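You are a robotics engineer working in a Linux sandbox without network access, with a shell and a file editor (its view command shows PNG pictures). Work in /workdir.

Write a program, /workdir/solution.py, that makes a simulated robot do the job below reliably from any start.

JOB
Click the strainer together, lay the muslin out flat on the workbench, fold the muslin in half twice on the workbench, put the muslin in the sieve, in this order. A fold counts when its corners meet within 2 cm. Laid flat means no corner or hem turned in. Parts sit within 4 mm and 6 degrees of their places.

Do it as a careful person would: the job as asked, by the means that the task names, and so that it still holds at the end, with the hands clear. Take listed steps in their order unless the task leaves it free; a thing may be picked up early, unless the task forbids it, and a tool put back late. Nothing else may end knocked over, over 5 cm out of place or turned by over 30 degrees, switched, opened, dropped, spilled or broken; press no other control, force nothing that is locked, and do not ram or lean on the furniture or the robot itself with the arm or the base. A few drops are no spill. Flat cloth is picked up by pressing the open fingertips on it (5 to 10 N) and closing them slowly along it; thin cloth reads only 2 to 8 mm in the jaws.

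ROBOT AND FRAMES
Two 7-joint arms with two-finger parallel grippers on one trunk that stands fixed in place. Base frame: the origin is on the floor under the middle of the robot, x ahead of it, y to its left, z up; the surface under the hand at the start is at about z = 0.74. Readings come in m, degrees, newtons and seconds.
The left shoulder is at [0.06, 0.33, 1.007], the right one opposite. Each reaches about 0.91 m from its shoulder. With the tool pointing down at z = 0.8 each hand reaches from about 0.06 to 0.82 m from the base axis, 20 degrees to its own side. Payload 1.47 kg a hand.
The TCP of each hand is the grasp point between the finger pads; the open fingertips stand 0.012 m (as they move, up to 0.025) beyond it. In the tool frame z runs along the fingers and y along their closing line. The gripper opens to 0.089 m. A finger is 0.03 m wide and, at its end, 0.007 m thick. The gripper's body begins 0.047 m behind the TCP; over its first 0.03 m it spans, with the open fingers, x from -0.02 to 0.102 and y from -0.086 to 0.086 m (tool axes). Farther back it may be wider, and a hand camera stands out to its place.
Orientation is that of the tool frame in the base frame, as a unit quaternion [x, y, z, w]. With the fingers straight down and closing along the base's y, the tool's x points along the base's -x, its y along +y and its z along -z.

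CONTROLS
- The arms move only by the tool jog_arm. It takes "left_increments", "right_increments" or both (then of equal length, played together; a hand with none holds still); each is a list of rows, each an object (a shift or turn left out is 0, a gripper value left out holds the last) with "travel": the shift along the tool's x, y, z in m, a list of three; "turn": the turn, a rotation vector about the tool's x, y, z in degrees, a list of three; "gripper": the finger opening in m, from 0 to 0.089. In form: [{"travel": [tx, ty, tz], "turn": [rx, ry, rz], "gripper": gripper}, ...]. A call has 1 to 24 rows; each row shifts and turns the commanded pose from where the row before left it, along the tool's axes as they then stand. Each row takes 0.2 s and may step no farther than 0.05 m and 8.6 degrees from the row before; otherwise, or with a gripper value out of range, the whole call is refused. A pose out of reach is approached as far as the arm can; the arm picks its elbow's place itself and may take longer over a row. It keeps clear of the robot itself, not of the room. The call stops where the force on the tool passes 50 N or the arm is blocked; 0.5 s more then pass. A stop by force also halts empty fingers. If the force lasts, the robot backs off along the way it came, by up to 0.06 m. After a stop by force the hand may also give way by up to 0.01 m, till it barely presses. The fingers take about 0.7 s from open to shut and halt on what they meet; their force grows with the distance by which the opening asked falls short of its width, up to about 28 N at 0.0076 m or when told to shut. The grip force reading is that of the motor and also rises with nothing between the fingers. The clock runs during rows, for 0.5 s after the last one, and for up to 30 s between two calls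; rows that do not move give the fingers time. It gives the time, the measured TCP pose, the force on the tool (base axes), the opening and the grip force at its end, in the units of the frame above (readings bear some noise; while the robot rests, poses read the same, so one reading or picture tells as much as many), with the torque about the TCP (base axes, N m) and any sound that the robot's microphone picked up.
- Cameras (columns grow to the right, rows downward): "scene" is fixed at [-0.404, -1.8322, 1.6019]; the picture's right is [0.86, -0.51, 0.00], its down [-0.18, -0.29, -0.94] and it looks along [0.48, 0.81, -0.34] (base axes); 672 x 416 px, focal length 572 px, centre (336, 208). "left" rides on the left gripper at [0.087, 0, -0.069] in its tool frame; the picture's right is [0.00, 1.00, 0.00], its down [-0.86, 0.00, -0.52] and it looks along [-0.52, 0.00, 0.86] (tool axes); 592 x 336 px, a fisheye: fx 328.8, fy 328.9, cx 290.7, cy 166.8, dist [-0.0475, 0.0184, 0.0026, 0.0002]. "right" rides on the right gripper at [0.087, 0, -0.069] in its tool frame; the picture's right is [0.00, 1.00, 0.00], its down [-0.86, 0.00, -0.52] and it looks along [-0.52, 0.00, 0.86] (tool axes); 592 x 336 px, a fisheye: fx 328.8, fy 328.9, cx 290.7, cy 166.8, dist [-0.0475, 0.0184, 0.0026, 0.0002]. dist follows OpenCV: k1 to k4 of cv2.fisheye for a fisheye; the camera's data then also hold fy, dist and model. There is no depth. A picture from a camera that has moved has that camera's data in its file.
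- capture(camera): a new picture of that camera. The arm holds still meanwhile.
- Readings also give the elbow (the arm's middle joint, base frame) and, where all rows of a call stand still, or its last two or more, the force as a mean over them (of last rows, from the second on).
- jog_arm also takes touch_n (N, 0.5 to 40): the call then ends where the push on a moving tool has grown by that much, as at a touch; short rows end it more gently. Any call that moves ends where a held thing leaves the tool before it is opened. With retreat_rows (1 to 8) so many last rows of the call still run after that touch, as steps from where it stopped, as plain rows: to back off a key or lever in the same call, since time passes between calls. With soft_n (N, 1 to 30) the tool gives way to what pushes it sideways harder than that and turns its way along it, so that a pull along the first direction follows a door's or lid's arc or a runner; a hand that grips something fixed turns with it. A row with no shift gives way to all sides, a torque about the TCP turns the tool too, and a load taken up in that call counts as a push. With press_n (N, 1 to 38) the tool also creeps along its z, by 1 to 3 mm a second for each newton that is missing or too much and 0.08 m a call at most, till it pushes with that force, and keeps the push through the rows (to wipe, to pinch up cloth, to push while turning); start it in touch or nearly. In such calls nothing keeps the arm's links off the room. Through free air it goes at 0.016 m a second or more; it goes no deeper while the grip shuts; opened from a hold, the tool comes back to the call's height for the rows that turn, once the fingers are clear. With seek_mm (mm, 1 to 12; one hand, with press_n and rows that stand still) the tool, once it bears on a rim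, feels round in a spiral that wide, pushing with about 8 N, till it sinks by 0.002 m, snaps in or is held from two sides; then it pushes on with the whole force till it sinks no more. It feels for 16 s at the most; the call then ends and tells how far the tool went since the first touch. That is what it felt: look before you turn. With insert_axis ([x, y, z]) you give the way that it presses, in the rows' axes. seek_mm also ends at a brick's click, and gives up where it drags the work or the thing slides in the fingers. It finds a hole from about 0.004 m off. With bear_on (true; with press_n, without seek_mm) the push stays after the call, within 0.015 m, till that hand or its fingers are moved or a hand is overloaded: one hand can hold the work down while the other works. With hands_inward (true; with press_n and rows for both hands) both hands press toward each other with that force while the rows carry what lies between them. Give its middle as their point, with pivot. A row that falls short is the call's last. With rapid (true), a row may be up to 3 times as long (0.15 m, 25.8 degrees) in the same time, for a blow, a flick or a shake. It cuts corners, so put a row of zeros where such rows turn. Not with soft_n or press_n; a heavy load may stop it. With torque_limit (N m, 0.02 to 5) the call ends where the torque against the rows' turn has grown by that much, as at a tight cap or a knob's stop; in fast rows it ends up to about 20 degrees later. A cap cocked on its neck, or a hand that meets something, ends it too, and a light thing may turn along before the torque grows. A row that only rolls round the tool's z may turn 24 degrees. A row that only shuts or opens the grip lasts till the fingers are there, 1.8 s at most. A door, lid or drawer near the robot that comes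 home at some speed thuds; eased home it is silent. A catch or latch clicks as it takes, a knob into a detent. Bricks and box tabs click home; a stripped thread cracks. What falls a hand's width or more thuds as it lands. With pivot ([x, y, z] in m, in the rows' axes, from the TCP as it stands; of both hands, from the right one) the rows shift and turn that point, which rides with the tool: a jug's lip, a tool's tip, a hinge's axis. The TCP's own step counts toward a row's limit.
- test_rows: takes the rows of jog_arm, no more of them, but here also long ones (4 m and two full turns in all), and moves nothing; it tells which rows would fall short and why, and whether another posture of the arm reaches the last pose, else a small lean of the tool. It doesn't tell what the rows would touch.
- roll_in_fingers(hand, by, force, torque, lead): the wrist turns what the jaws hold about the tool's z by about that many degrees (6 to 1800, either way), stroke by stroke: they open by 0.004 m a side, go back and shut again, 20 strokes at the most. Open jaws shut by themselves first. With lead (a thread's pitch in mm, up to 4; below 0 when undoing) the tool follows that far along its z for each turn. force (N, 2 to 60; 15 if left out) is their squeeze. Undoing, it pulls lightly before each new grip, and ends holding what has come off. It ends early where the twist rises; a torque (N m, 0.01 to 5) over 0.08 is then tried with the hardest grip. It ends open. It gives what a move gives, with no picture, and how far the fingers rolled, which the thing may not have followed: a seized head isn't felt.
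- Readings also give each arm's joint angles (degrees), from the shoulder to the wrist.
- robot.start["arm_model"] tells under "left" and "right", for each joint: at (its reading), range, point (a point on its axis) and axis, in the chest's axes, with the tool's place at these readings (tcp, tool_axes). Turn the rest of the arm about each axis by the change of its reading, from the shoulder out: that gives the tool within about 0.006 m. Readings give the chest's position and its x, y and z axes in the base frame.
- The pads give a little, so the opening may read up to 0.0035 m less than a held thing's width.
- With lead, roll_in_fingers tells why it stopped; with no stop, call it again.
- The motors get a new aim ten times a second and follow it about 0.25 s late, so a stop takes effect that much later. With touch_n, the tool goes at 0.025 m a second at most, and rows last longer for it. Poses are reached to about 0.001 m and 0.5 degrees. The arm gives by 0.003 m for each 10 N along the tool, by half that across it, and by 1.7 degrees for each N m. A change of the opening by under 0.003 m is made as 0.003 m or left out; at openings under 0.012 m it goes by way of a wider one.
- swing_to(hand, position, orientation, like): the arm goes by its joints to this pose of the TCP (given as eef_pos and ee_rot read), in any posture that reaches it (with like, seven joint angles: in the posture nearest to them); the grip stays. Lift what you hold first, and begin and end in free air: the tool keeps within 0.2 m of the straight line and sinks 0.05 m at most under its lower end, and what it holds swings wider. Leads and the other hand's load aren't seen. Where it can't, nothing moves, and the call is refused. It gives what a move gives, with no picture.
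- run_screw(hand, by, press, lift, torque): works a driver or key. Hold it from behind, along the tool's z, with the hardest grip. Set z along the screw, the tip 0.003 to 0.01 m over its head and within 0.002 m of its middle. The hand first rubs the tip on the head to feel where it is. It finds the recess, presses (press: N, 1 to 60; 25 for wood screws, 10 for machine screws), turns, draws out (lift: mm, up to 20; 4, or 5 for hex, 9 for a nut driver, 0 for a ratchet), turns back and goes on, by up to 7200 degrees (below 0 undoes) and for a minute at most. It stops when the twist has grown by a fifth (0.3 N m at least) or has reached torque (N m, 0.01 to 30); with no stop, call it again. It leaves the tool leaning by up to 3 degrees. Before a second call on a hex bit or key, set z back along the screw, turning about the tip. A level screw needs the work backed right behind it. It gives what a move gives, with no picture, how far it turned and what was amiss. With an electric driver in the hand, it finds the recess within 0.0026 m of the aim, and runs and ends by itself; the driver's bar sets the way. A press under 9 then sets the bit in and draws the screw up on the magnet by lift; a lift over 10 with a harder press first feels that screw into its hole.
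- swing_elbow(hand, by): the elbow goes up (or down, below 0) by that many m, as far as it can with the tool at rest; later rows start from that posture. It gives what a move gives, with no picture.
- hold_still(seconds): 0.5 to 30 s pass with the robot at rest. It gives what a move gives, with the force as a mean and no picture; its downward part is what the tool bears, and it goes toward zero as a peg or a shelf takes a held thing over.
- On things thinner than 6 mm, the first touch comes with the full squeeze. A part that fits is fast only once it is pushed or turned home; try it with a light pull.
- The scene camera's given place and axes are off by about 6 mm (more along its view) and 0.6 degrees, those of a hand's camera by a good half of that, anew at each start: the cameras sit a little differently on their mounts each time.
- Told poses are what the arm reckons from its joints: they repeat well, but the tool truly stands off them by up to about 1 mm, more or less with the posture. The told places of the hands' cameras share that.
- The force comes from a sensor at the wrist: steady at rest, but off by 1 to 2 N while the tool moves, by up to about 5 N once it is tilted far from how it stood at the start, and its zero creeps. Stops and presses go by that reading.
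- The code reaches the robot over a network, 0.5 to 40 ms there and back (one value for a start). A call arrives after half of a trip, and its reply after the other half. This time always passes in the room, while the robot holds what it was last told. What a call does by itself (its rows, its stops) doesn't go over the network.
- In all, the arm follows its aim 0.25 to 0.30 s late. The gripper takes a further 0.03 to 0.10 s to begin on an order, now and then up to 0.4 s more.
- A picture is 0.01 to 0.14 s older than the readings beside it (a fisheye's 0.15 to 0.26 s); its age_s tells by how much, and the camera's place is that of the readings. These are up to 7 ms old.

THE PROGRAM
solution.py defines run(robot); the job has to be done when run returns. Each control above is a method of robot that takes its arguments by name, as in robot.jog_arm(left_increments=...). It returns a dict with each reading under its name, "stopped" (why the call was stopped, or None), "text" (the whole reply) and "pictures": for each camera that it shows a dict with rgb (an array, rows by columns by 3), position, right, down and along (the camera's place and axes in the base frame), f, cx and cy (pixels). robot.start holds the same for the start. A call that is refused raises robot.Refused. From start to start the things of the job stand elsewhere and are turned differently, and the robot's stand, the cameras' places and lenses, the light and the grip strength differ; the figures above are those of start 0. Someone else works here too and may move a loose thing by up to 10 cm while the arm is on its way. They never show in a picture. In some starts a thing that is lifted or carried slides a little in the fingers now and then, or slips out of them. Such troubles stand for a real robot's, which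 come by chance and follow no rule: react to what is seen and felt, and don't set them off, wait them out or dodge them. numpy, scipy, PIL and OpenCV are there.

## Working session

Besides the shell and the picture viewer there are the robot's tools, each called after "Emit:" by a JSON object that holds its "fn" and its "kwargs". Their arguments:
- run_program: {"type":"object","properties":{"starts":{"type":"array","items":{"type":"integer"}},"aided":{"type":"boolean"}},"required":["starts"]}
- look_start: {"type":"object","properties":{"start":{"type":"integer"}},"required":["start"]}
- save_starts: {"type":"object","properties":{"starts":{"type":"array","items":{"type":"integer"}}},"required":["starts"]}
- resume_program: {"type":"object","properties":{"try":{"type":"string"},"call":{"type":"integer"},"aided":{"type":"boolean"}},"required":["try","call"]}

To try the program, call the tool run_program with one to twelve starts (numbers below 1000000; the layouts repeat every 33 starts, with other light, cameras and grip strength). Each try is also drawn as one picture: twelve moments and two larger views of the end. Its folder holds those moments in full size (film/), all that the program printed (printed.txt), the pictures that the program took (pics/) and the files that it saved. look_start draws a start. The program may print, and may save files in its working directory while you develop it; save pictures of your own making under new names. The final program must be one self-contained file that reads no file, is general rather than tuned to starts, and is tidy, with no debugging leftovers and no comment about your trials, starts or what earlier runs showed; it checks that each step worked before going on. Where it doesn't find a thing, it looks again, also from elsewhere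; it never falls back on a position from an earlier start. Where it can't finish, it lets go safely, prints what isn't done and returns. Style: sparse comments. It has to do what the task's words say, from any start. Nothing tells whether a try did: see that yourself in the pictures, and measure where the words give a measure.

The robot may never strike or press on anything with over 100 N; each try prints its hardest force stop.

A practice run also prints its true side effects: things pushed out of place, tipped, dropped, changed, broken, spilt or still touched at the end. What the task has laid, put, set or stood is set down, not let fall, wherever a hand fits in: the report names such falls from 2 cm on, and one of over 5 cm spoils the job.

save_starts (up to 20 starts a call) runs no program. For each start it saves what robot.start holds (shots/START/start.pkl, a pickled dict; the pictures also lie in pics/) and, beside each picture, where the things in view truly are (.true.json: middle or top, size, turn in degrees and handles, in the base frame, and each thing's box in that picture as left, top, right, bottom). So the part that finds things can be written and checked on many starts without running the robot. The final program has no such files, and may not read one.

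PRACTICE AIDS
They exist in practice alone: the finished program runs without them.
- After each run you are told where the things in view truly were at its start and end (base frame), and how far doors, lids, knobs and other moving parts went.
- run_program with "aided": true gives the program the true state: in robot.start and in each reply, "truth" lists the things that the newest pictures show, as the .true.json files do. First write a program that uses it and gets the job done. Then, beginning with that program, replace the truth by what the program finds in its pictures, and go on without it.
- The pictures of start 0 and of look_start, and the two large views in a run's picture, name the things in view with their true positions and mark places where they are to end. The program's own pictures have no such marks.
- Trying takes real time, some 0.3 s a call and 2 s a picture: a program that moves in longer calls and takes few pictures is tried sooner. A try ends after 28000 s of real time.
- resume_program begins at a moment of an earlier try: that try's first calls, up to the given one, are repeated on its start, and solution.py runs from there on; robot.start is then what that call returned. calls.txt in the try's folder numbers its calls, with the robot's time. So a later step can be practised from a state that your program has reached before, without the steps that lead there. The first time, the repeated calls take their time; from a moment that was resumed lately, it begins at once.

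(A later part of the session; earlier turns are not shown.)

View /workdir/tmp/a.png

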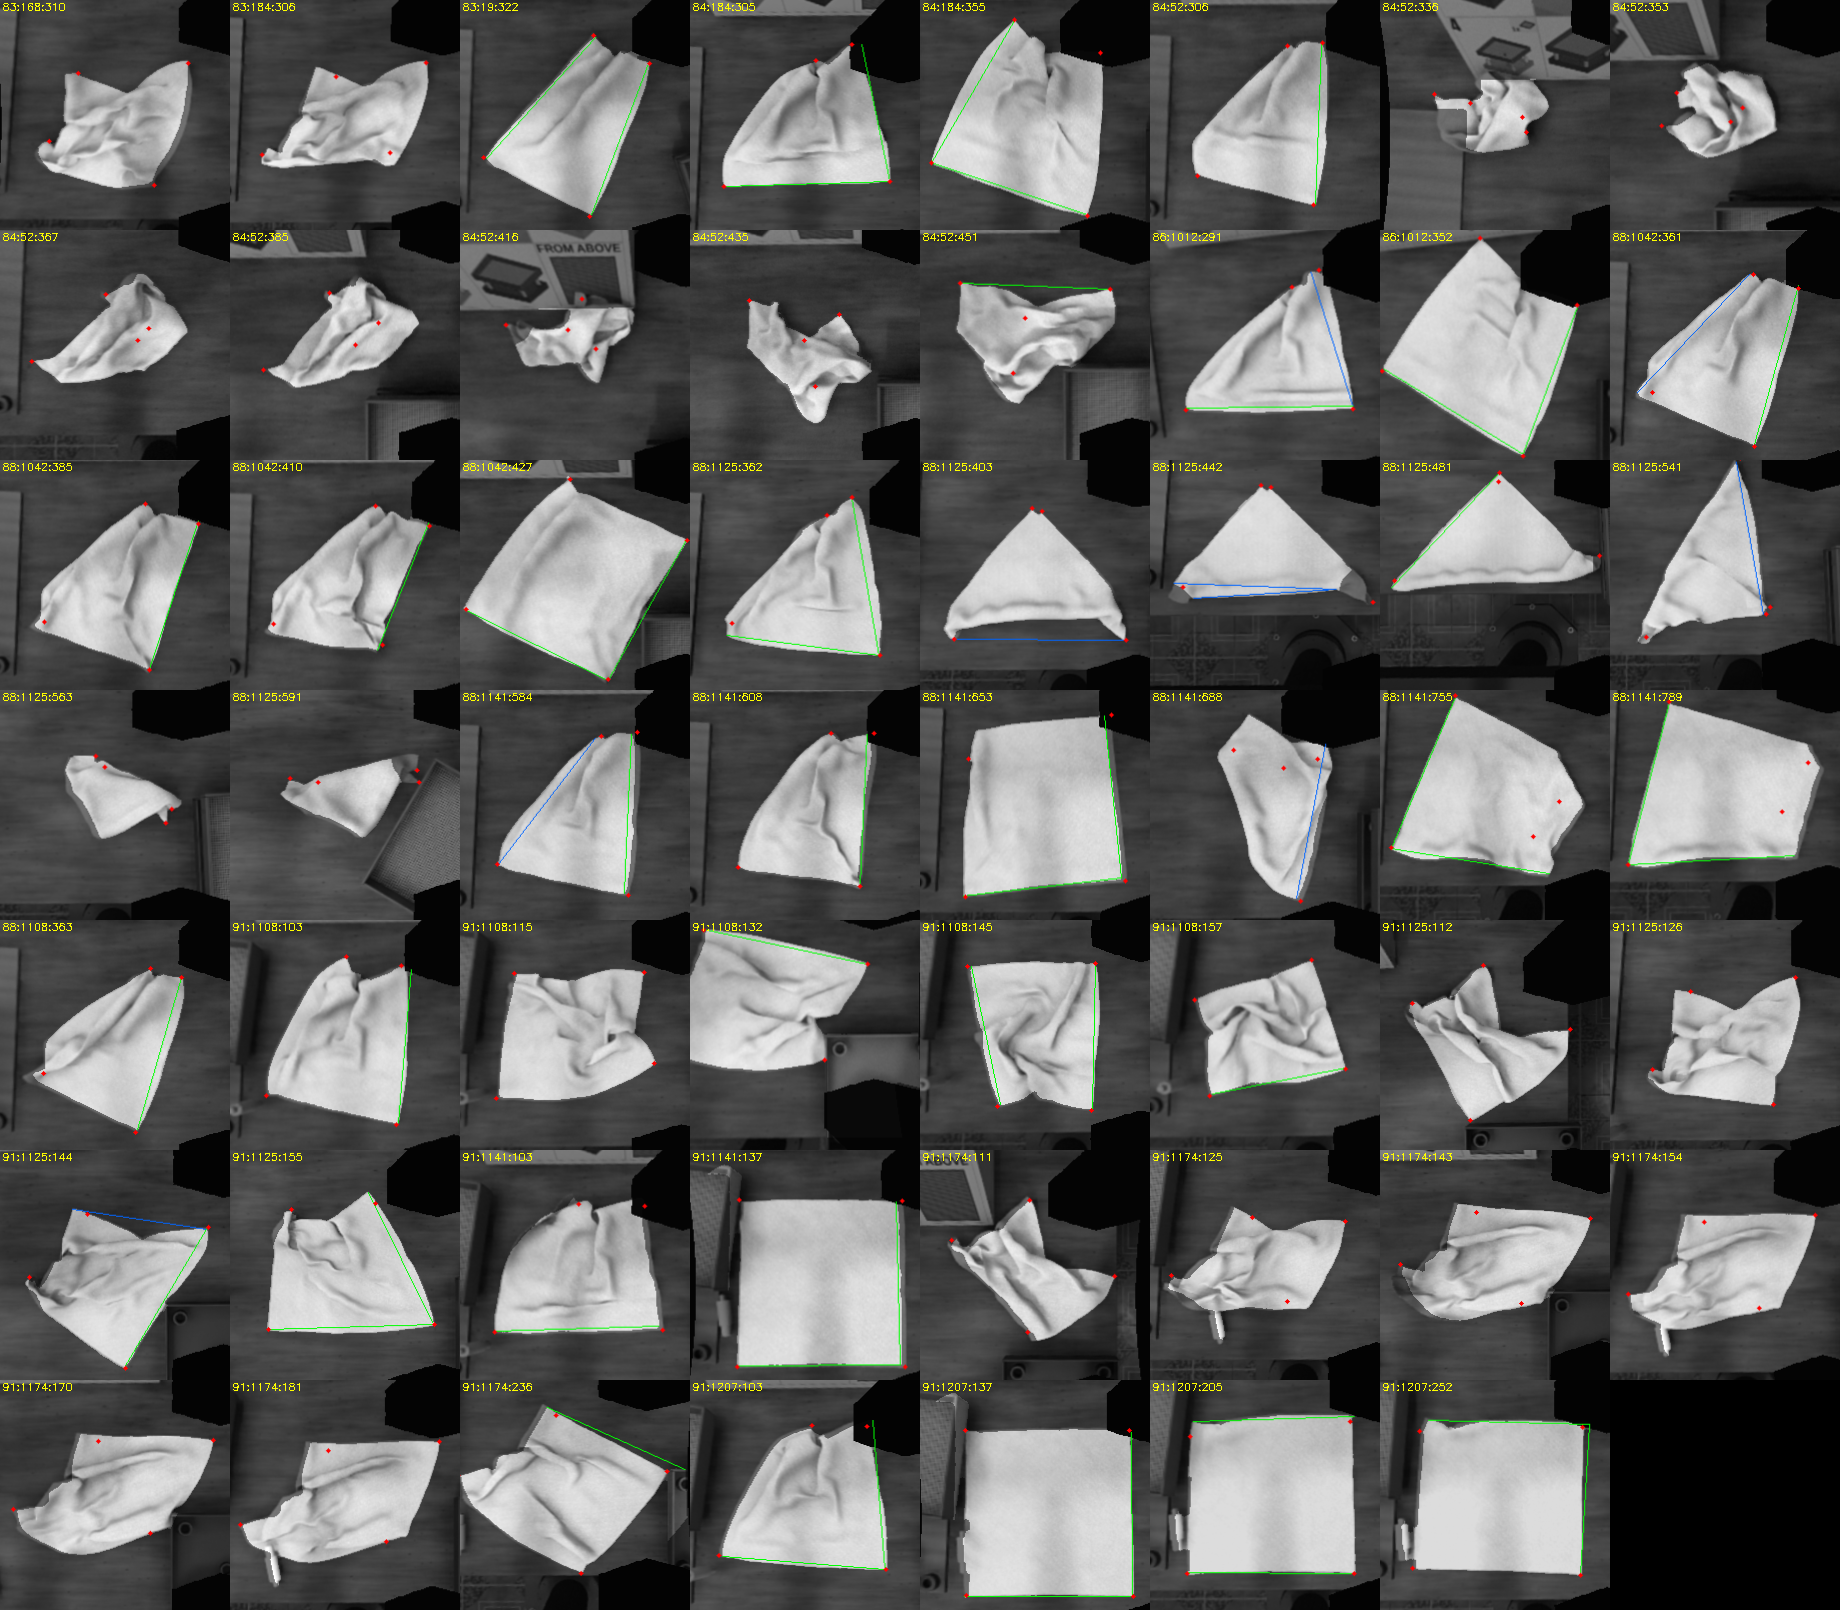

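```bash
cd /workdir && wc -l src/*.py && cat build.sh && cat src/g_cloth.py
```

```text
  149 src/a_base.py
  219 src/b_view.py
  218 src/c_find.py
  237 src/d_arm.py
  142 src/e_bench.py
  493 src/f_build.py
  426 src/g_cloth.py
   18 src/y_run.py
   50 src/z_dev.py
 1952 total
#!/bin/bash
cd /workdir
if [ "$1" = final ]; then cat src/[a-y]_*.py | grep -v '  #D$' > solution.py; else cat src/[a-y]_*.py "$@" src/z_dev.py > solution.py; fi
python3 -c "import solution" && wc -l solution.py
# ---------------------------------------------------------------- the muslin

# The fingertips' way through each fold: x, y and z from its end, then the roll and the yaw of the hand.
# The yaw keeps the loose corners of the second fold from sagging under.
FOLDS = [[(-0.255, 0, 0.050, -10, 0), (-0.203, 0, 0.104, 12, 0), (-0.147, 0, 0.136, 28, 0), (-0.100, 0, 0.114, 30, 0),
          (-0.052, 0, 0.079, 30, 0), (-0.015, 0, 0.040, 26, 0), (0.000, 0, 0.012, 20, 0)],
         [(-0.262, 0, 0.030, -15, 0), (-0.200, 0, 0.060, 18, 12), (-0.122, 0, 0.090, 28, 18), (-0.068, 0.004, 0.092, 28, 18),
          (-0.031, 0.010, 0.068, 26, 15), (-0.013, 0.012, 0.035, 22, 10), (-0.002, 0.001, 0.012, 20, 0)]]
SHAPES = np.array([(1, 1), (1, 0.5), (0.5, 0.5)]) * SIDE
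SPAN = 0.141
OVERHANGS = (0.007, 0.0095, 0.026)
Corner = namedtuple('Corner', 'p inward doubt')
Hem = namedtuple('Hem', 'start end askew doubt')


def fingers_at(point, R, opening=0.0):
    return Pose(np.asarray(point) - R[:, 2] * tip(opening), R, opening)


def edgewise(point, side, roll, opening=0.0, yaw=0):
    """The near fingertip at the point, the camera inward, the fingers pointing ahead for a roll below 0."""
    near_shoulder = max(0, point[1] * side - np.interp(point[0], [0.23, 0.28, 0.36], [0.130, 0.155, 0.25]))
    R = spin(yaw) @ turn([side * np.degrees(near_shoulder / WRIST), 0, 0]) @ ori(90 * side, 0, -roll * side)
    return fingers_at(point - R[:, 1] * side * opening / 2, R, opening)


class Sheet:
    """The muslin as it lies: its outline, and the least rectangle round that, with the long side first."""

    def __init__(self, mask):
        self.mask, self.depth, self.inside = mask, depth_in(mask), xyz(GRID[mask], BENCH)
        self.area = mask.sum() * CELL ** 2
        rim = max(cv2.findContours(np.uint8(mask), cv2.RETR_EXTERNAL, cv2.CHAIN_APPROX_NONE)[0], key=len)[:, 0]
        self.rim = xyz(GRID[rim[:, 1], rim[:, 0]], BENCH)
        centre, size, yaw = cv2.minAreaRect(np.float32(self.rim[:, :2] * 1000))
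        self.p, self.size = xyz(np.array(centre) / 1000, BENCH), np.sort(size)[::-1] / 1000
        self.yaw = wrap(yaw + 90 * (size[1] > size[0]), 180)
        self.box = lattice([-0.5, 0.5], [-0.5, 0.5], [0]) * xyz(self.size, 0) @ spin(self.yaw).T + self.p
        self.gaps = norm(self.box[:, None] - self.rim).min(1)

    def is_folded(self, times):
        """Whether it has the size of so many true folds, with every corner out."""
        excess = self.size - SHAPES[times]
        return -0.012 < excess.min() and excess.max() < 0.019 and self.gaps.max() < 0.018 and self.area > 0.9 * self.size.prod()

    def end(self, direction, y=None):
        """The middle of the far (1) or near (-1) hem, or its point at this y."""
        points = self.inside if y is None else self.inside[np.abs(self.inside[:, 1] - y) < 0.02]
        band = points[points[:, 0] * direction > (points[:, 0] * direction).max() - 0.04]
        inner = (band[:, 0] * direction).min() * direction
        return np.array([2 * band[:, 0].mean() - inner, np.percentile(band[:, 1], [2, 98]).mean(), BENCH])

    @cached_property
    def corners(self):
        """The points of the outline that may be corners of the cloth."""
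        shares = np.array([sample(cv2.filter2D(np.float32(self.mask), -1, disc(r) / disc(r).sum()), cell_of(self.rim))
                           for r in (0.02, 0.04, 0.07)])
        sharp = shares[:2].mean(0)
        found = []
        for i in np.argsort(sharp):
            if sharp[i] < 0.42 and all(norm(self.rim[i] - other.p) > 0.05 for other in found):
                near = self.inside[norm(self.inside - self.rim[i]) < 0.04]
                found.append(Corner(self.rim[i], unit(near.mean(0) - self.rim[i]), np.abs(shares[:, i] - 0.27).sum()))
        return found

    def hems(self):
        """The pairs of corners that may be the ends of one straight hem with the cloth on its left, the surest first."""
        found = []
        for a, b in permutations(self.corners, 2):
            length = norm(b.p - a.p)
            bulge = ((self.rim - a.p) @ np.cross(unit(b.p - a.p), UP)).max()
            bay = norm(np.linspace(a.p, b.p, 20)[:, None] - self.rim).min(1).max()
            if 0.19 < length < SIDE + 0.02 and bulge < 0.06:
                doubt = a.doubt + b.doubt + 3 * abs(length - SIDE) + 5 * max(bulge, bay) + (length < 0.27 or bulge > 0.03)
                found.append(Hem(a, b, wrap(heading(b.p - a.p) + 90), doubt))
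        return sorted(found, key=lambda hem: hem.doubt + 0.12 * (abs(hem.askew) > 55))

    def hold_near(self, point, R, opening):
        """The pose nearest to the point that has both fingertips on the cloth."""
        tips = np.outer([-1, 1], R[:, 1] * (opening / 2 + 0.003))
        room = sample(self.depth, cell_of(self.inside[:, None] + tips)).min(1)
        best = (norm(self.inside - point) + 100 * np.maximum(0.012 - opening / 12 - room, 0)).argmin()
        return fingers_at(self.inside[best] + R[:, 0] * np.clip(R[2, 0] / 15, -0.012, 0.012), R, opening)


class Muslin:
    """Spreads and folds the muslin in the middle of the bench, between the strainer and the board."""

    def __init__(self, rig, bench):
        self.rig, self.bench = rig, bench
        self.sides = {rig.left: 1, rig.right: -1}
        self.edge = bench.front
        left = bench.board.place(PLANK.points)[:, 1].min() - SIDE / 2 - 0.02
        self.middle = min(max(0, bench.side + 0.385), left)
        self.place = np.array([self.edge + 0.19, self.middle, BENCH])
        self.strainer = np.array([self.edge + 0.102, np.clip(self.middle - 0.36, bench.side + 0.07, bench.side + 0.115)])
        self.last_seen = xyz(GRID[bench.heap].mean(0), BENCH) if bench.heap.any() else self.place
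        self.folds, self.turned, self.covered = 0, 0.0, 0.0
        self.pulls, self.misses, self.one_layer = 0, 0, OPEN
        bench.heap[:] = False

    @property
    def overhang(self):
        return OVERHANGS[self.folds] + 0.003 * (self.misses % 3)

    def run(self):
        attempt(self.rig, self.place_strainer, 4)
        if not any(attempt(self.rig, self.advance, 5, self.place_strainer) for _ in range(16)):
            raise Failed('the muslin does not stay flat and folded')
        if self.covered < 0.55:
            raise Failed('the muslin lies bunched in the sieve')

    def advance(self):
        """Takes the next step from the state that the cloth is seen in; tells whether that was the last."""
        rig, side = self.rig, self.bench.side
        sheet = self.find()
        if sheet.rim[:, 0].min() < self.edge + 0.006:
            self.push(sheet, np.array([0.065, 0, 0]), 0)
            return False
        folds = next((n for n in range(self.folds, -1, -1) if sheet.is_folded(n)), None)
        log('STATE', folds); _S['N'] = _S.get('N', 0) + (folds is None); assert _S['N'] < _S.get('most', 9)  #D
        self.folds = folds or 0
        if folds is None:
            self.spread(sheet)
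        elif folds == 0:
            self.fold(self.line_up(sheet, self.middle), {rig.left: SPAN, rig.right: -SPAN})
        elif folds == 1:
            y = max(np.interp(self.edge, [0.28, 0.38], [-0.07, -0.16]), side + 0.345)
            self.fold(self.line_up(sheet, y), {rig.right: 0.003})
        else:
            self.strainer = np.array([max(self.edge + 0.125, 0.48), side + 0.125])
            self.place_strainer()
            self.transfer(self.line_up(self.find(), max(-0.05, side + 0.385)))
        return folds == 2

    def find_strainer(self):
        bench = self.bench
        self.rig.right.loosen()
        for shift, height in (0, 0.24), (0, 0.32), (0.15, 0.32):
            views = self.rig.right.look_round(bench.tray.p + [0, shift, 0], height, (-85, 85))
            if tray := find_square(TRAY, views, BENCH + TRAY_SEAT, 'xyw'):
                check(tray)  #D
                bench.tray, bench.basin = tray, Body(BASIN, xyz(tray.p, BENCH), tray.R)
                return views
        raise Failed('the strainer is not found')

    def place_strainer(self):
        goal = Body(TRAY, xyz(self.strainer, BENCH + TRAY_SEAT), np.eye(3))
        park(self.rig.left)
        for _ in range(3):
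            self.find_strainer()
            if norm(self.bench.tray.p - goal.p) < 0.012:
                return
            drag(self.rig.right, self.bench.tray, goal)
            self.bench.tray = goal
        raise Failed('the strainer is not where it was put')

    def look(self, target=None):
        """The muslin as both hands see it from above."""
        rig, bench = self.rig, self.bench
        target = self.place if target is None else target
        rig.glide({arm: arm.within_reach(raised(arm.pose, max(0, BENCH + 0.19 - arm.p[2]))) for arm in rig.arms})
        for arm in rig.arms:
            arm.loosen()
        rig.glide({arm: arm.within_reach(look_pose(target, 0.52, 90 * side, -16)) for arm, side in self.sides.items()})
        views = [rig.left.look(), rig.right.picture()]
        seen = agreed(top_views(views, 'cloth', BENCH + 0.002, [bench.tray, bench.basin, bench.board], 0.35)) > 0.5
        seen &= (cv2.dilate(bench.floor, disc(0.004)) < BENCH + 0.002) & (GRID > [bench.front + 0.002, bench.side]).all(-1)
        found = patches(seen, 0.025)
        if not found:
            raise Failed('the muslin is not seen')
        sheet = Sheet(max(found, key=np.sum))
        self.turned = self.turned * bool(self.folds) + wrap(sheet.yaw - self.turned * bool(self.folds), 90)
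        cloth('look', sheet.p[:2].round(3), sheet.size.round(3), 'yaw %.1f area %.3f' % (sheet.yaw, sheet.area / SIDE ** 2), (sheet.gaps * 1000).round())  #D
        return sheet

    def find(self):
        """Looks about till the muslin is well in view."""
        for target in self.last_seen, self.place + [0.15, -0.25, 0], self.place + [0.1, 0.1, 0]:
            with suppress(Failed):
                sheet = self.look(target)
                self.last_seen = self.place
                return sheet if norm(sheet.p - target) < 0.115 else self.look(sheet.p)
        raise Failed('the muslin is not found')

    def follow(self, steps, step=0.04, **options):
        """Moves the hands together through steps that give a pose for each."""
        return self.rig.go({arm: [poses[arm] for poses in steps] for arm in steps[0]}, step, **options)

    def lift(self, arms, by):
        self.follow([{arm: raised(arm.pose, by) for arm in arms}], 0.02)

    def check_held(self, arms):
        if min(arm.opening for arm in arms) < 0.001:
            raise Failed('the muslin is not in the fingers')

    def touch_down(self, poses, force):
        """Brings the fingertips down on the cloth."""
        self.rig.glide({arm: arm.within_reach(raised(poses[arm], 0.16)) if arm in poses else arm.rest for arm in self.sides})
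        self.follow([{arm: raised(pose, 0.04) for arm, pose in poses.items()}], 0.025)
        self.follow([{arm: raised(pose, 0.014) for arm, pose in poses.items()}], 0.005, touch_n=4)
        for arm, pose in poses.items():
            arm.move(raised(pose, -0.008), step=0.002, touch_n=force)
            if arm.p[2] > pose.p[2] + 0.016:
                raise Failed('the fingers did not come down on the muslin')

    def slide(self, poses, *stops, by=0.0, force=3):
        """Slides the cloth over the bench under the fingertips; each stop gives a shift for each hand."""
        self.touch_down(poses, 1.5)
        steps = [np.zeros((len(poses), 3))] * 4
        for stop in np.array(stops):
            steps.extend(np.linspace(steps[-1], stop, 3 + int(max(norm(stop - steps[-1]).max() / 0.012, abs(by) / 5)))[1:])
        angles = np.r_[0, 0, 0, np.linspace(0, by, len(steps) - 3)]
        self.rig.play({arm: [Pose(arm.p + shifts[i], spin(angle) @ arm.R) for shifts, angle in zip(steps, angles)]
                       for i, arm in enumerate(poses)}, press_n=force)
        self.turned += by
        self.lift(poses, 0.06)

    def palms(self, x, y, shift):
        """Both hands side by side on the cloth, leaning as far as the reach needs."""
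        poses = {}
        for arm, side in self.sides.items():
            for pitch in 0, 12, -12, 24:
                pose = poses[arm] = fingers_at((x, y + side * 0.112, BENCH), ori(180, pitch), 0.06)
                if arm.reaches(raised(pose, 0.06), raised(pose._replace(p=pose.p + shift), 0.06)):
                    break
        return poses

    def push(self, sheet, shift, by):
        """Shifts the cloth and turns it about its middle, keeping it flat."""
        if sheet.size[1] > 0.25 and sheet.area > 0.88 * sheet.size.prod():
            poses = self.palms(sheet.p[0] + 0.09 * np.sign(shift[0]), sheet.p[1], shift)
            return self.slide(poses, [shift + (spin(by) - np.eye(3)) @ (pose.p - sheet.p) for pose in poses.values()], by=by)
        arm = self.rig.right
        yaw = arm.outward(sheet.p) - by / 2
        yaw += wrap(sheet.yaw + 90 - yaw, 180 if sheet.size[0] > 0.25 else 90)
        self.slide({arm: sheet.hold_near(sheet.inside.mean(0), ori(yaw), OPEN)}, [shift], by=by * 1.04)

    def spread(self, sheet):
        """Hangs the cloth out by the two ends of a hem if one shows; otherwise draws it open."""
        self.bench.map_obstacles()
        log('corners', [((c.p[:2] * 1000).round().astype(int).tolist(), round(heading(c.inward)), round(c.doubt, 2)) for c in sheet.corners])  #D
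        [log('hem', hem.start.p, hem.end.p, round(hem.askew), round(hem.doubt, 2)) for hem in sheet.hems()[:3]]  #D
        hem = next((hem for hem in sheet.hems() if hem.doubt < 0.45 + 0.1 * self.pulls), None)
        shift = self.place + [0.02, 0, 0] - sheet.inside.mean(0)
        if hem and abs(hem.askew) < 50 and self.draw_to_edge(hem):
            self.scoop({arm: self.middle + side * SPAN for arm, side in self.sides.items()})
            self.hang_and_lay()
        elif hem and abs(hem.askew) > 20 and norm(shift) < 0.2:
            self.push(sheet, shift, np.clip(-1.1 * hem.askew, -110, 110))
        else:
            self.pull_out(sheet)

    def draw_to_edge(self, hem):
        """Slides the hem just over the front edge, if the hands have room for that."""
        middles = np.linspace((hem.start.p + hem.end.p) / 2, (self.edge - self.overhang, self.middle, BENCH), 8)
        now, *_, goal = stages = [Body(None, p, spin(a)) for p, a in zip(middles, np.linspace(hem.askew, 0, 8))]
        poses = {}
        for arm, side in self.sides.items():
            for span, pitch in lattice([0.12, 0.105, 0.09, 0.07], [0, 12, 24]):
                R = turn([0, -pitch, 0]) @ ori(hem.askew + 225 - 45 * side)
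                poses[arm] = fingers_at(now.place([0.038, side * span, 0]), R)
                way = [carried(raised(poses[arm], 0.012), now, stage) for stage in stages]
                if max(map(self.bench.tightness, way)) < 100 and arm.reaches(raised(poses[arm], 0.06)):
                    break
            else:
                return False
        self.slide(poses, [carried(pose, now, goal).p - pose.p for pose in poses.values()], by=-hem.askew)
        return True

    def on_corner(self, arm, sheet, corner):
        """A cost and a pose with the shut fingertips on the corner and the hand's camera over the cloth."""
        options = []
        for twist, pitch in lattice(range(-60, 61, 20), (0, 12, -12, -20, 24, 36)):
            pose = sheet.hold_near(corner.p, ori(heading(-corner.inward) + twist, pitch), 0)
            options.append((self.bench.tightness(raised(pose, 0.012)) / 800 + (abs(twist) + 2 * abs(pitch)) / 600, pose))
        options.sort(key=lambda option: option[0])
        usable = ((cost + corner.doubt, pose) for cost, pose in options if arm.reaches(pose, raised(pose, 0.06)))
        return next(usable, (np.inf, None))

    def pull_out(self, sheet):
        """Draws the cloth by one corner across the bench, round the strainer."""
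        goals = [self.place + [-0.05, 0.14, 0], self.place + [-0.05, -0.14, 0], xyz(self.strainer + [0.24, 0.04], BENCH)]
        options = []
        for corner, arm in product(sheet.corners, self.rig.arms):
            cost, pose = self.on_corner(arm, sheet, corner)
            for goal in goals:
                if pose and norm(goal - corner.p) > 0.1 and norm((goal - arm.shoulder)[:2]) < 0.74:
                    ahead = unit(goal - sheet.p) @ unit(corner.p - sheet.p)
                    options.append((cost - 0.5 * ahead - norm(goal - sheet.p), arm, pose, goal))
        if not options:
            raise Failed('no corner of the muslin can be reached')
        _, arm, pose, goal = min(options, key=lambda option: option[0])
        right, left = sorted([pose.p, goal], key=lambda p: p[1])
        clear = np.array([right[0], self.strainer[1] + 0.21, BENCH])
        stops = [clear, goal] if right[1] < clear[1] < left[1] else [goal]
        self.pulls += 1
        self.slide({arm: pose}, *[[xyz(stop - pose.p, 0)] for stop in stops], force=5)

    def hang_and_lay(self):
        """Lifts the cloth by the held corners, draws it taut and lays it down from the far hem on."""
        rig = self.rig

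        def hands(x, z, roll=0, opening=0.0):
            points = {arm: (self.edge + x, self.middle + side * half, BENCH + z) for arm, side in self.sides.items()}
            return {arm: edgewise(points[arm], side, roll)._replace(opening=opening) for arm, side in self.sides.items()}

        self.pulls = 0
        half = SPAN
        self.follow([{arm: Pose(arm.p + [0.03, 0, 0.04], arm.R) for arm in rig.arms}], 0.02)
        rig.glide(hands(0.20, 0.17), 0.025)
        rig.glide(hands(0.25, 0.35), 0.025)
        half = 0.16
        self.follow([hands(0.25, 0.35)], 0.0015, touch_n=2)
        half = (rig.left.p[1] - rig.right.p[1]) / 2 - 0.003
        log('taut', half), snap()  #D
        far = min(0.45, 0.77 - self.edge)
        way = [hands(far, 0.335, -24), hands(far - 0.07, 0.27, -24), hands(0.11, 0.05, -15), hands(0.05, 0.006, -15)]
        try:
            self.follow(way, 0.018)
        except Failed:
            # Cloth that hangs from one hand is still laid out rather than dropped in a heap.
            self.follow([poses for poses in way[:-1] if poses[rig.left].p[2] < rig.left.p[2] - 0.02] + way[-1:], 0.018)
        self.follow([hands(0.05, 0.006, -15, 0.04)] * 4 + [hands(0.03, 0.02, -15, 0.04), hands(0.03, 0.08, 0, 0.04)], 0.015)

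    def line_up(self, sheet, y):
        """Brings the hem to be folded, or at last the four corners, just over the front edge."""
        for slack in np.linspace(0.004, 0.007, 7):
            by = (0, 90, 225)[self.folds] - self.turned
            centre = sheet.p if self.folds == 2 or abs(by) > 15 else sheet.end(1) - toward(-by) * SIDE / 2
            shift = np.array([self.edge + SIDE / (8 ** 0.5 if self.folds == 2 else 2) - self.overhang, y, BENCH]) - centre
            log('line up', shift, by)  #D
            if abs(by) > 15:
                shift = self.place + [0.015 if self.folds < 2 else -0.04, 0, 0] - centre
            elif abs(shift[0]) + abs(np.radians(by)) * (0.08, 0.04, 0.02)[self.folds] < slack and abs(shift[1]) < 0.02:
                return sheet
            self.push(sheet, shift, by)
            sheet = self.look()
            if abs(sheet.area / SHAPES[self.folds].prod() - 1) > 0.25:
                raise Failed('the muslin has lost its shape')
        raise Failed('the muslin does not line up with the edge')

    def scoop(self, places):
        """Gets one finger under what hangs over the edge, lifts it level and shuts the other finger on it."""
        def hands(x, z, opening=0.085):
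            return {arm: edgewise((self.edge + x, y, BENCH + z), self.sides[arm], -33, opening) for arm, y in places.items()}

        for arm in self.sides:
            arm.unwind()
        _S['robot'].capture(camera='scene'), cloth('before scoop')  #D
        for arm, pose in hands(-0.012, 0.14).items():
            arm.swing_to(pose)
        low = np.interp(self.edge, [0.24, 0.27], [-0.026, -0.032])
        self.follow([hands(-0.02 - self.overhang / 2, 0), hands(-0.016, low + 0.005), hands(-0.002, low)], 0.02)
        steps = [hands(-0.002, z) for z in np.r_[np.linspace(low, 0.004, 9), 0.004]]
        steps += [hands(0.003, 0.004, opening) for opening in np.r_[0.085, np.linspace(0.085, 0, 12), 0, 0]]
        self.rig.play({arm: [poses[arm] for poses in steps] for arm in places})
        snap('right', 'scene')  #D
        self.misses += 1
        self.check_held(places)
        thickness = min(arm.opening for arm in places)
        if not self.folds:
            self.one_layer = min(self.one_layer, thickness)
        elif thickness < self.one_layer + 0.00015 * self.folds ** 2:
            raise Failed('not every layer of the muslin is in the fingers')
        self.misses = 0

    def fold(self, sheet, spans):
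        """Takes the near hem over onto the far one; the spans are the hands' distances from its middle."""
        def hand(arm, x, y, z, roll, yaw):
            # Two hands keep the hem taut, and the left one leads a little against the bias of the weave.
            point = ends[arm] + [x, y, z] + np.array([0.004, 0.0025, 0.065 * z]) * self.sides[arm] * (len(spans) - 1)
            poses = [edgewise(point, self.sides[arm], less, yaw=yaw) for less in range(roll, -17, -2)]
            return next(filter(arm.reaches, poses), poses[0])

        def hands(*step, opening=0.0):
            return {arm: hand(arm, *step)._replace(opening=opening) for arm in spans}

        ends = {arm: sheet.end(1, sheet.end(1)[1] + span) for arm, span in spans.items()}
        for end in ends.values():
            overhang = self.edge + SIDE - end[0]
            end[0] -= overhang + 0.012
        log('fold', list(ends.values()))  #D
        self.scoop({arm: sheet.end(-1)[1] + span for arm, span in spans.items()})
        path = FOLDS[self.folds]
        self.follow([hands(*step) for step in path], 0.015)
        snap('right', 'scene')  #D
        self.check_held(spans)
        self.folds += 1
        gap = max(arm.opening for arm in spans) / 2 + 0.014
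        self.follow([hands(*step, opening=gap) for step in [path[-1]] * 4 + [(0.03, 0, 0.016, 20, 0), (0.03, 0, 0.05, 20, 0)]], 0.01)
        self.follow([hands(-0.02, 0, 0.12, 0, 0, opening=gap)], 0.03)

    def transfer(self, sheet):
        """Lifts the folded cloth by its four corners and lays it along the diagonal of the sieve."""
        empty = self.look_in_sieve()
        arm, tray = self.rig.right, self.bench.tray
        R = spin(wrap(tray.yaw, 90) - 45)

        def over_bench(x, z):
            return edgewise((self.edge + x, y, BENCH + z), -1, -37)

        def over_sieve(along, z, roll):
            return fingers_at(tray.p + R @ [along - 0.010, 0, MESH + z], R @ ori(-90, 0, roll))

        y = sheet.box[sheet.box[:, 0].argmin(), 1]
        self.scoop({arm: y})
        arm.move(over_bench(0.01, 0.06), over_bench(0.09, 0.22), over_bench(0.18, 0.35),
                 over_sieve(0.135, 0.255, -35), over_sieve(0.115, 0.196, -35), over_sieve(0.056, 0.127, -42),
                 over_sieve(-0.023, 0.059, -42), over_sieve(-0.058, 0.025, -33), step=0.02)
        snap('right', 'scene')  #D
        self.check_held([arm])
        arm.grip(0.025)
        arm.move(Pose(arm.p - arm.R[:, 2] * 0.08, arm.R), step=0.015)
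        self.covered = np.mean(self.look_in_sieve() > empty + 0.04)
        log('covered', self.covered), cloth('sieve')  #D
        if self.covered < 0.15:
            raise Failed('the muslin is not in the sieve')

    def look_in_sieve(self):
        """How yellow each spot of the sieve is; the cloth is more so than the mesh."""
        views, tray = self.find_strainer(), self.bench.tray
        spots = tray.p + lattice(*[np.linspace(-0.1, 0.1, 51)] * 2, [MESH]) @ spin(wrap(tray.yaw, 90)).T
        return sample(np.fmin.reduce(top_views(views, 'yellow', spots[0, 2])), cell_of(spots))
```

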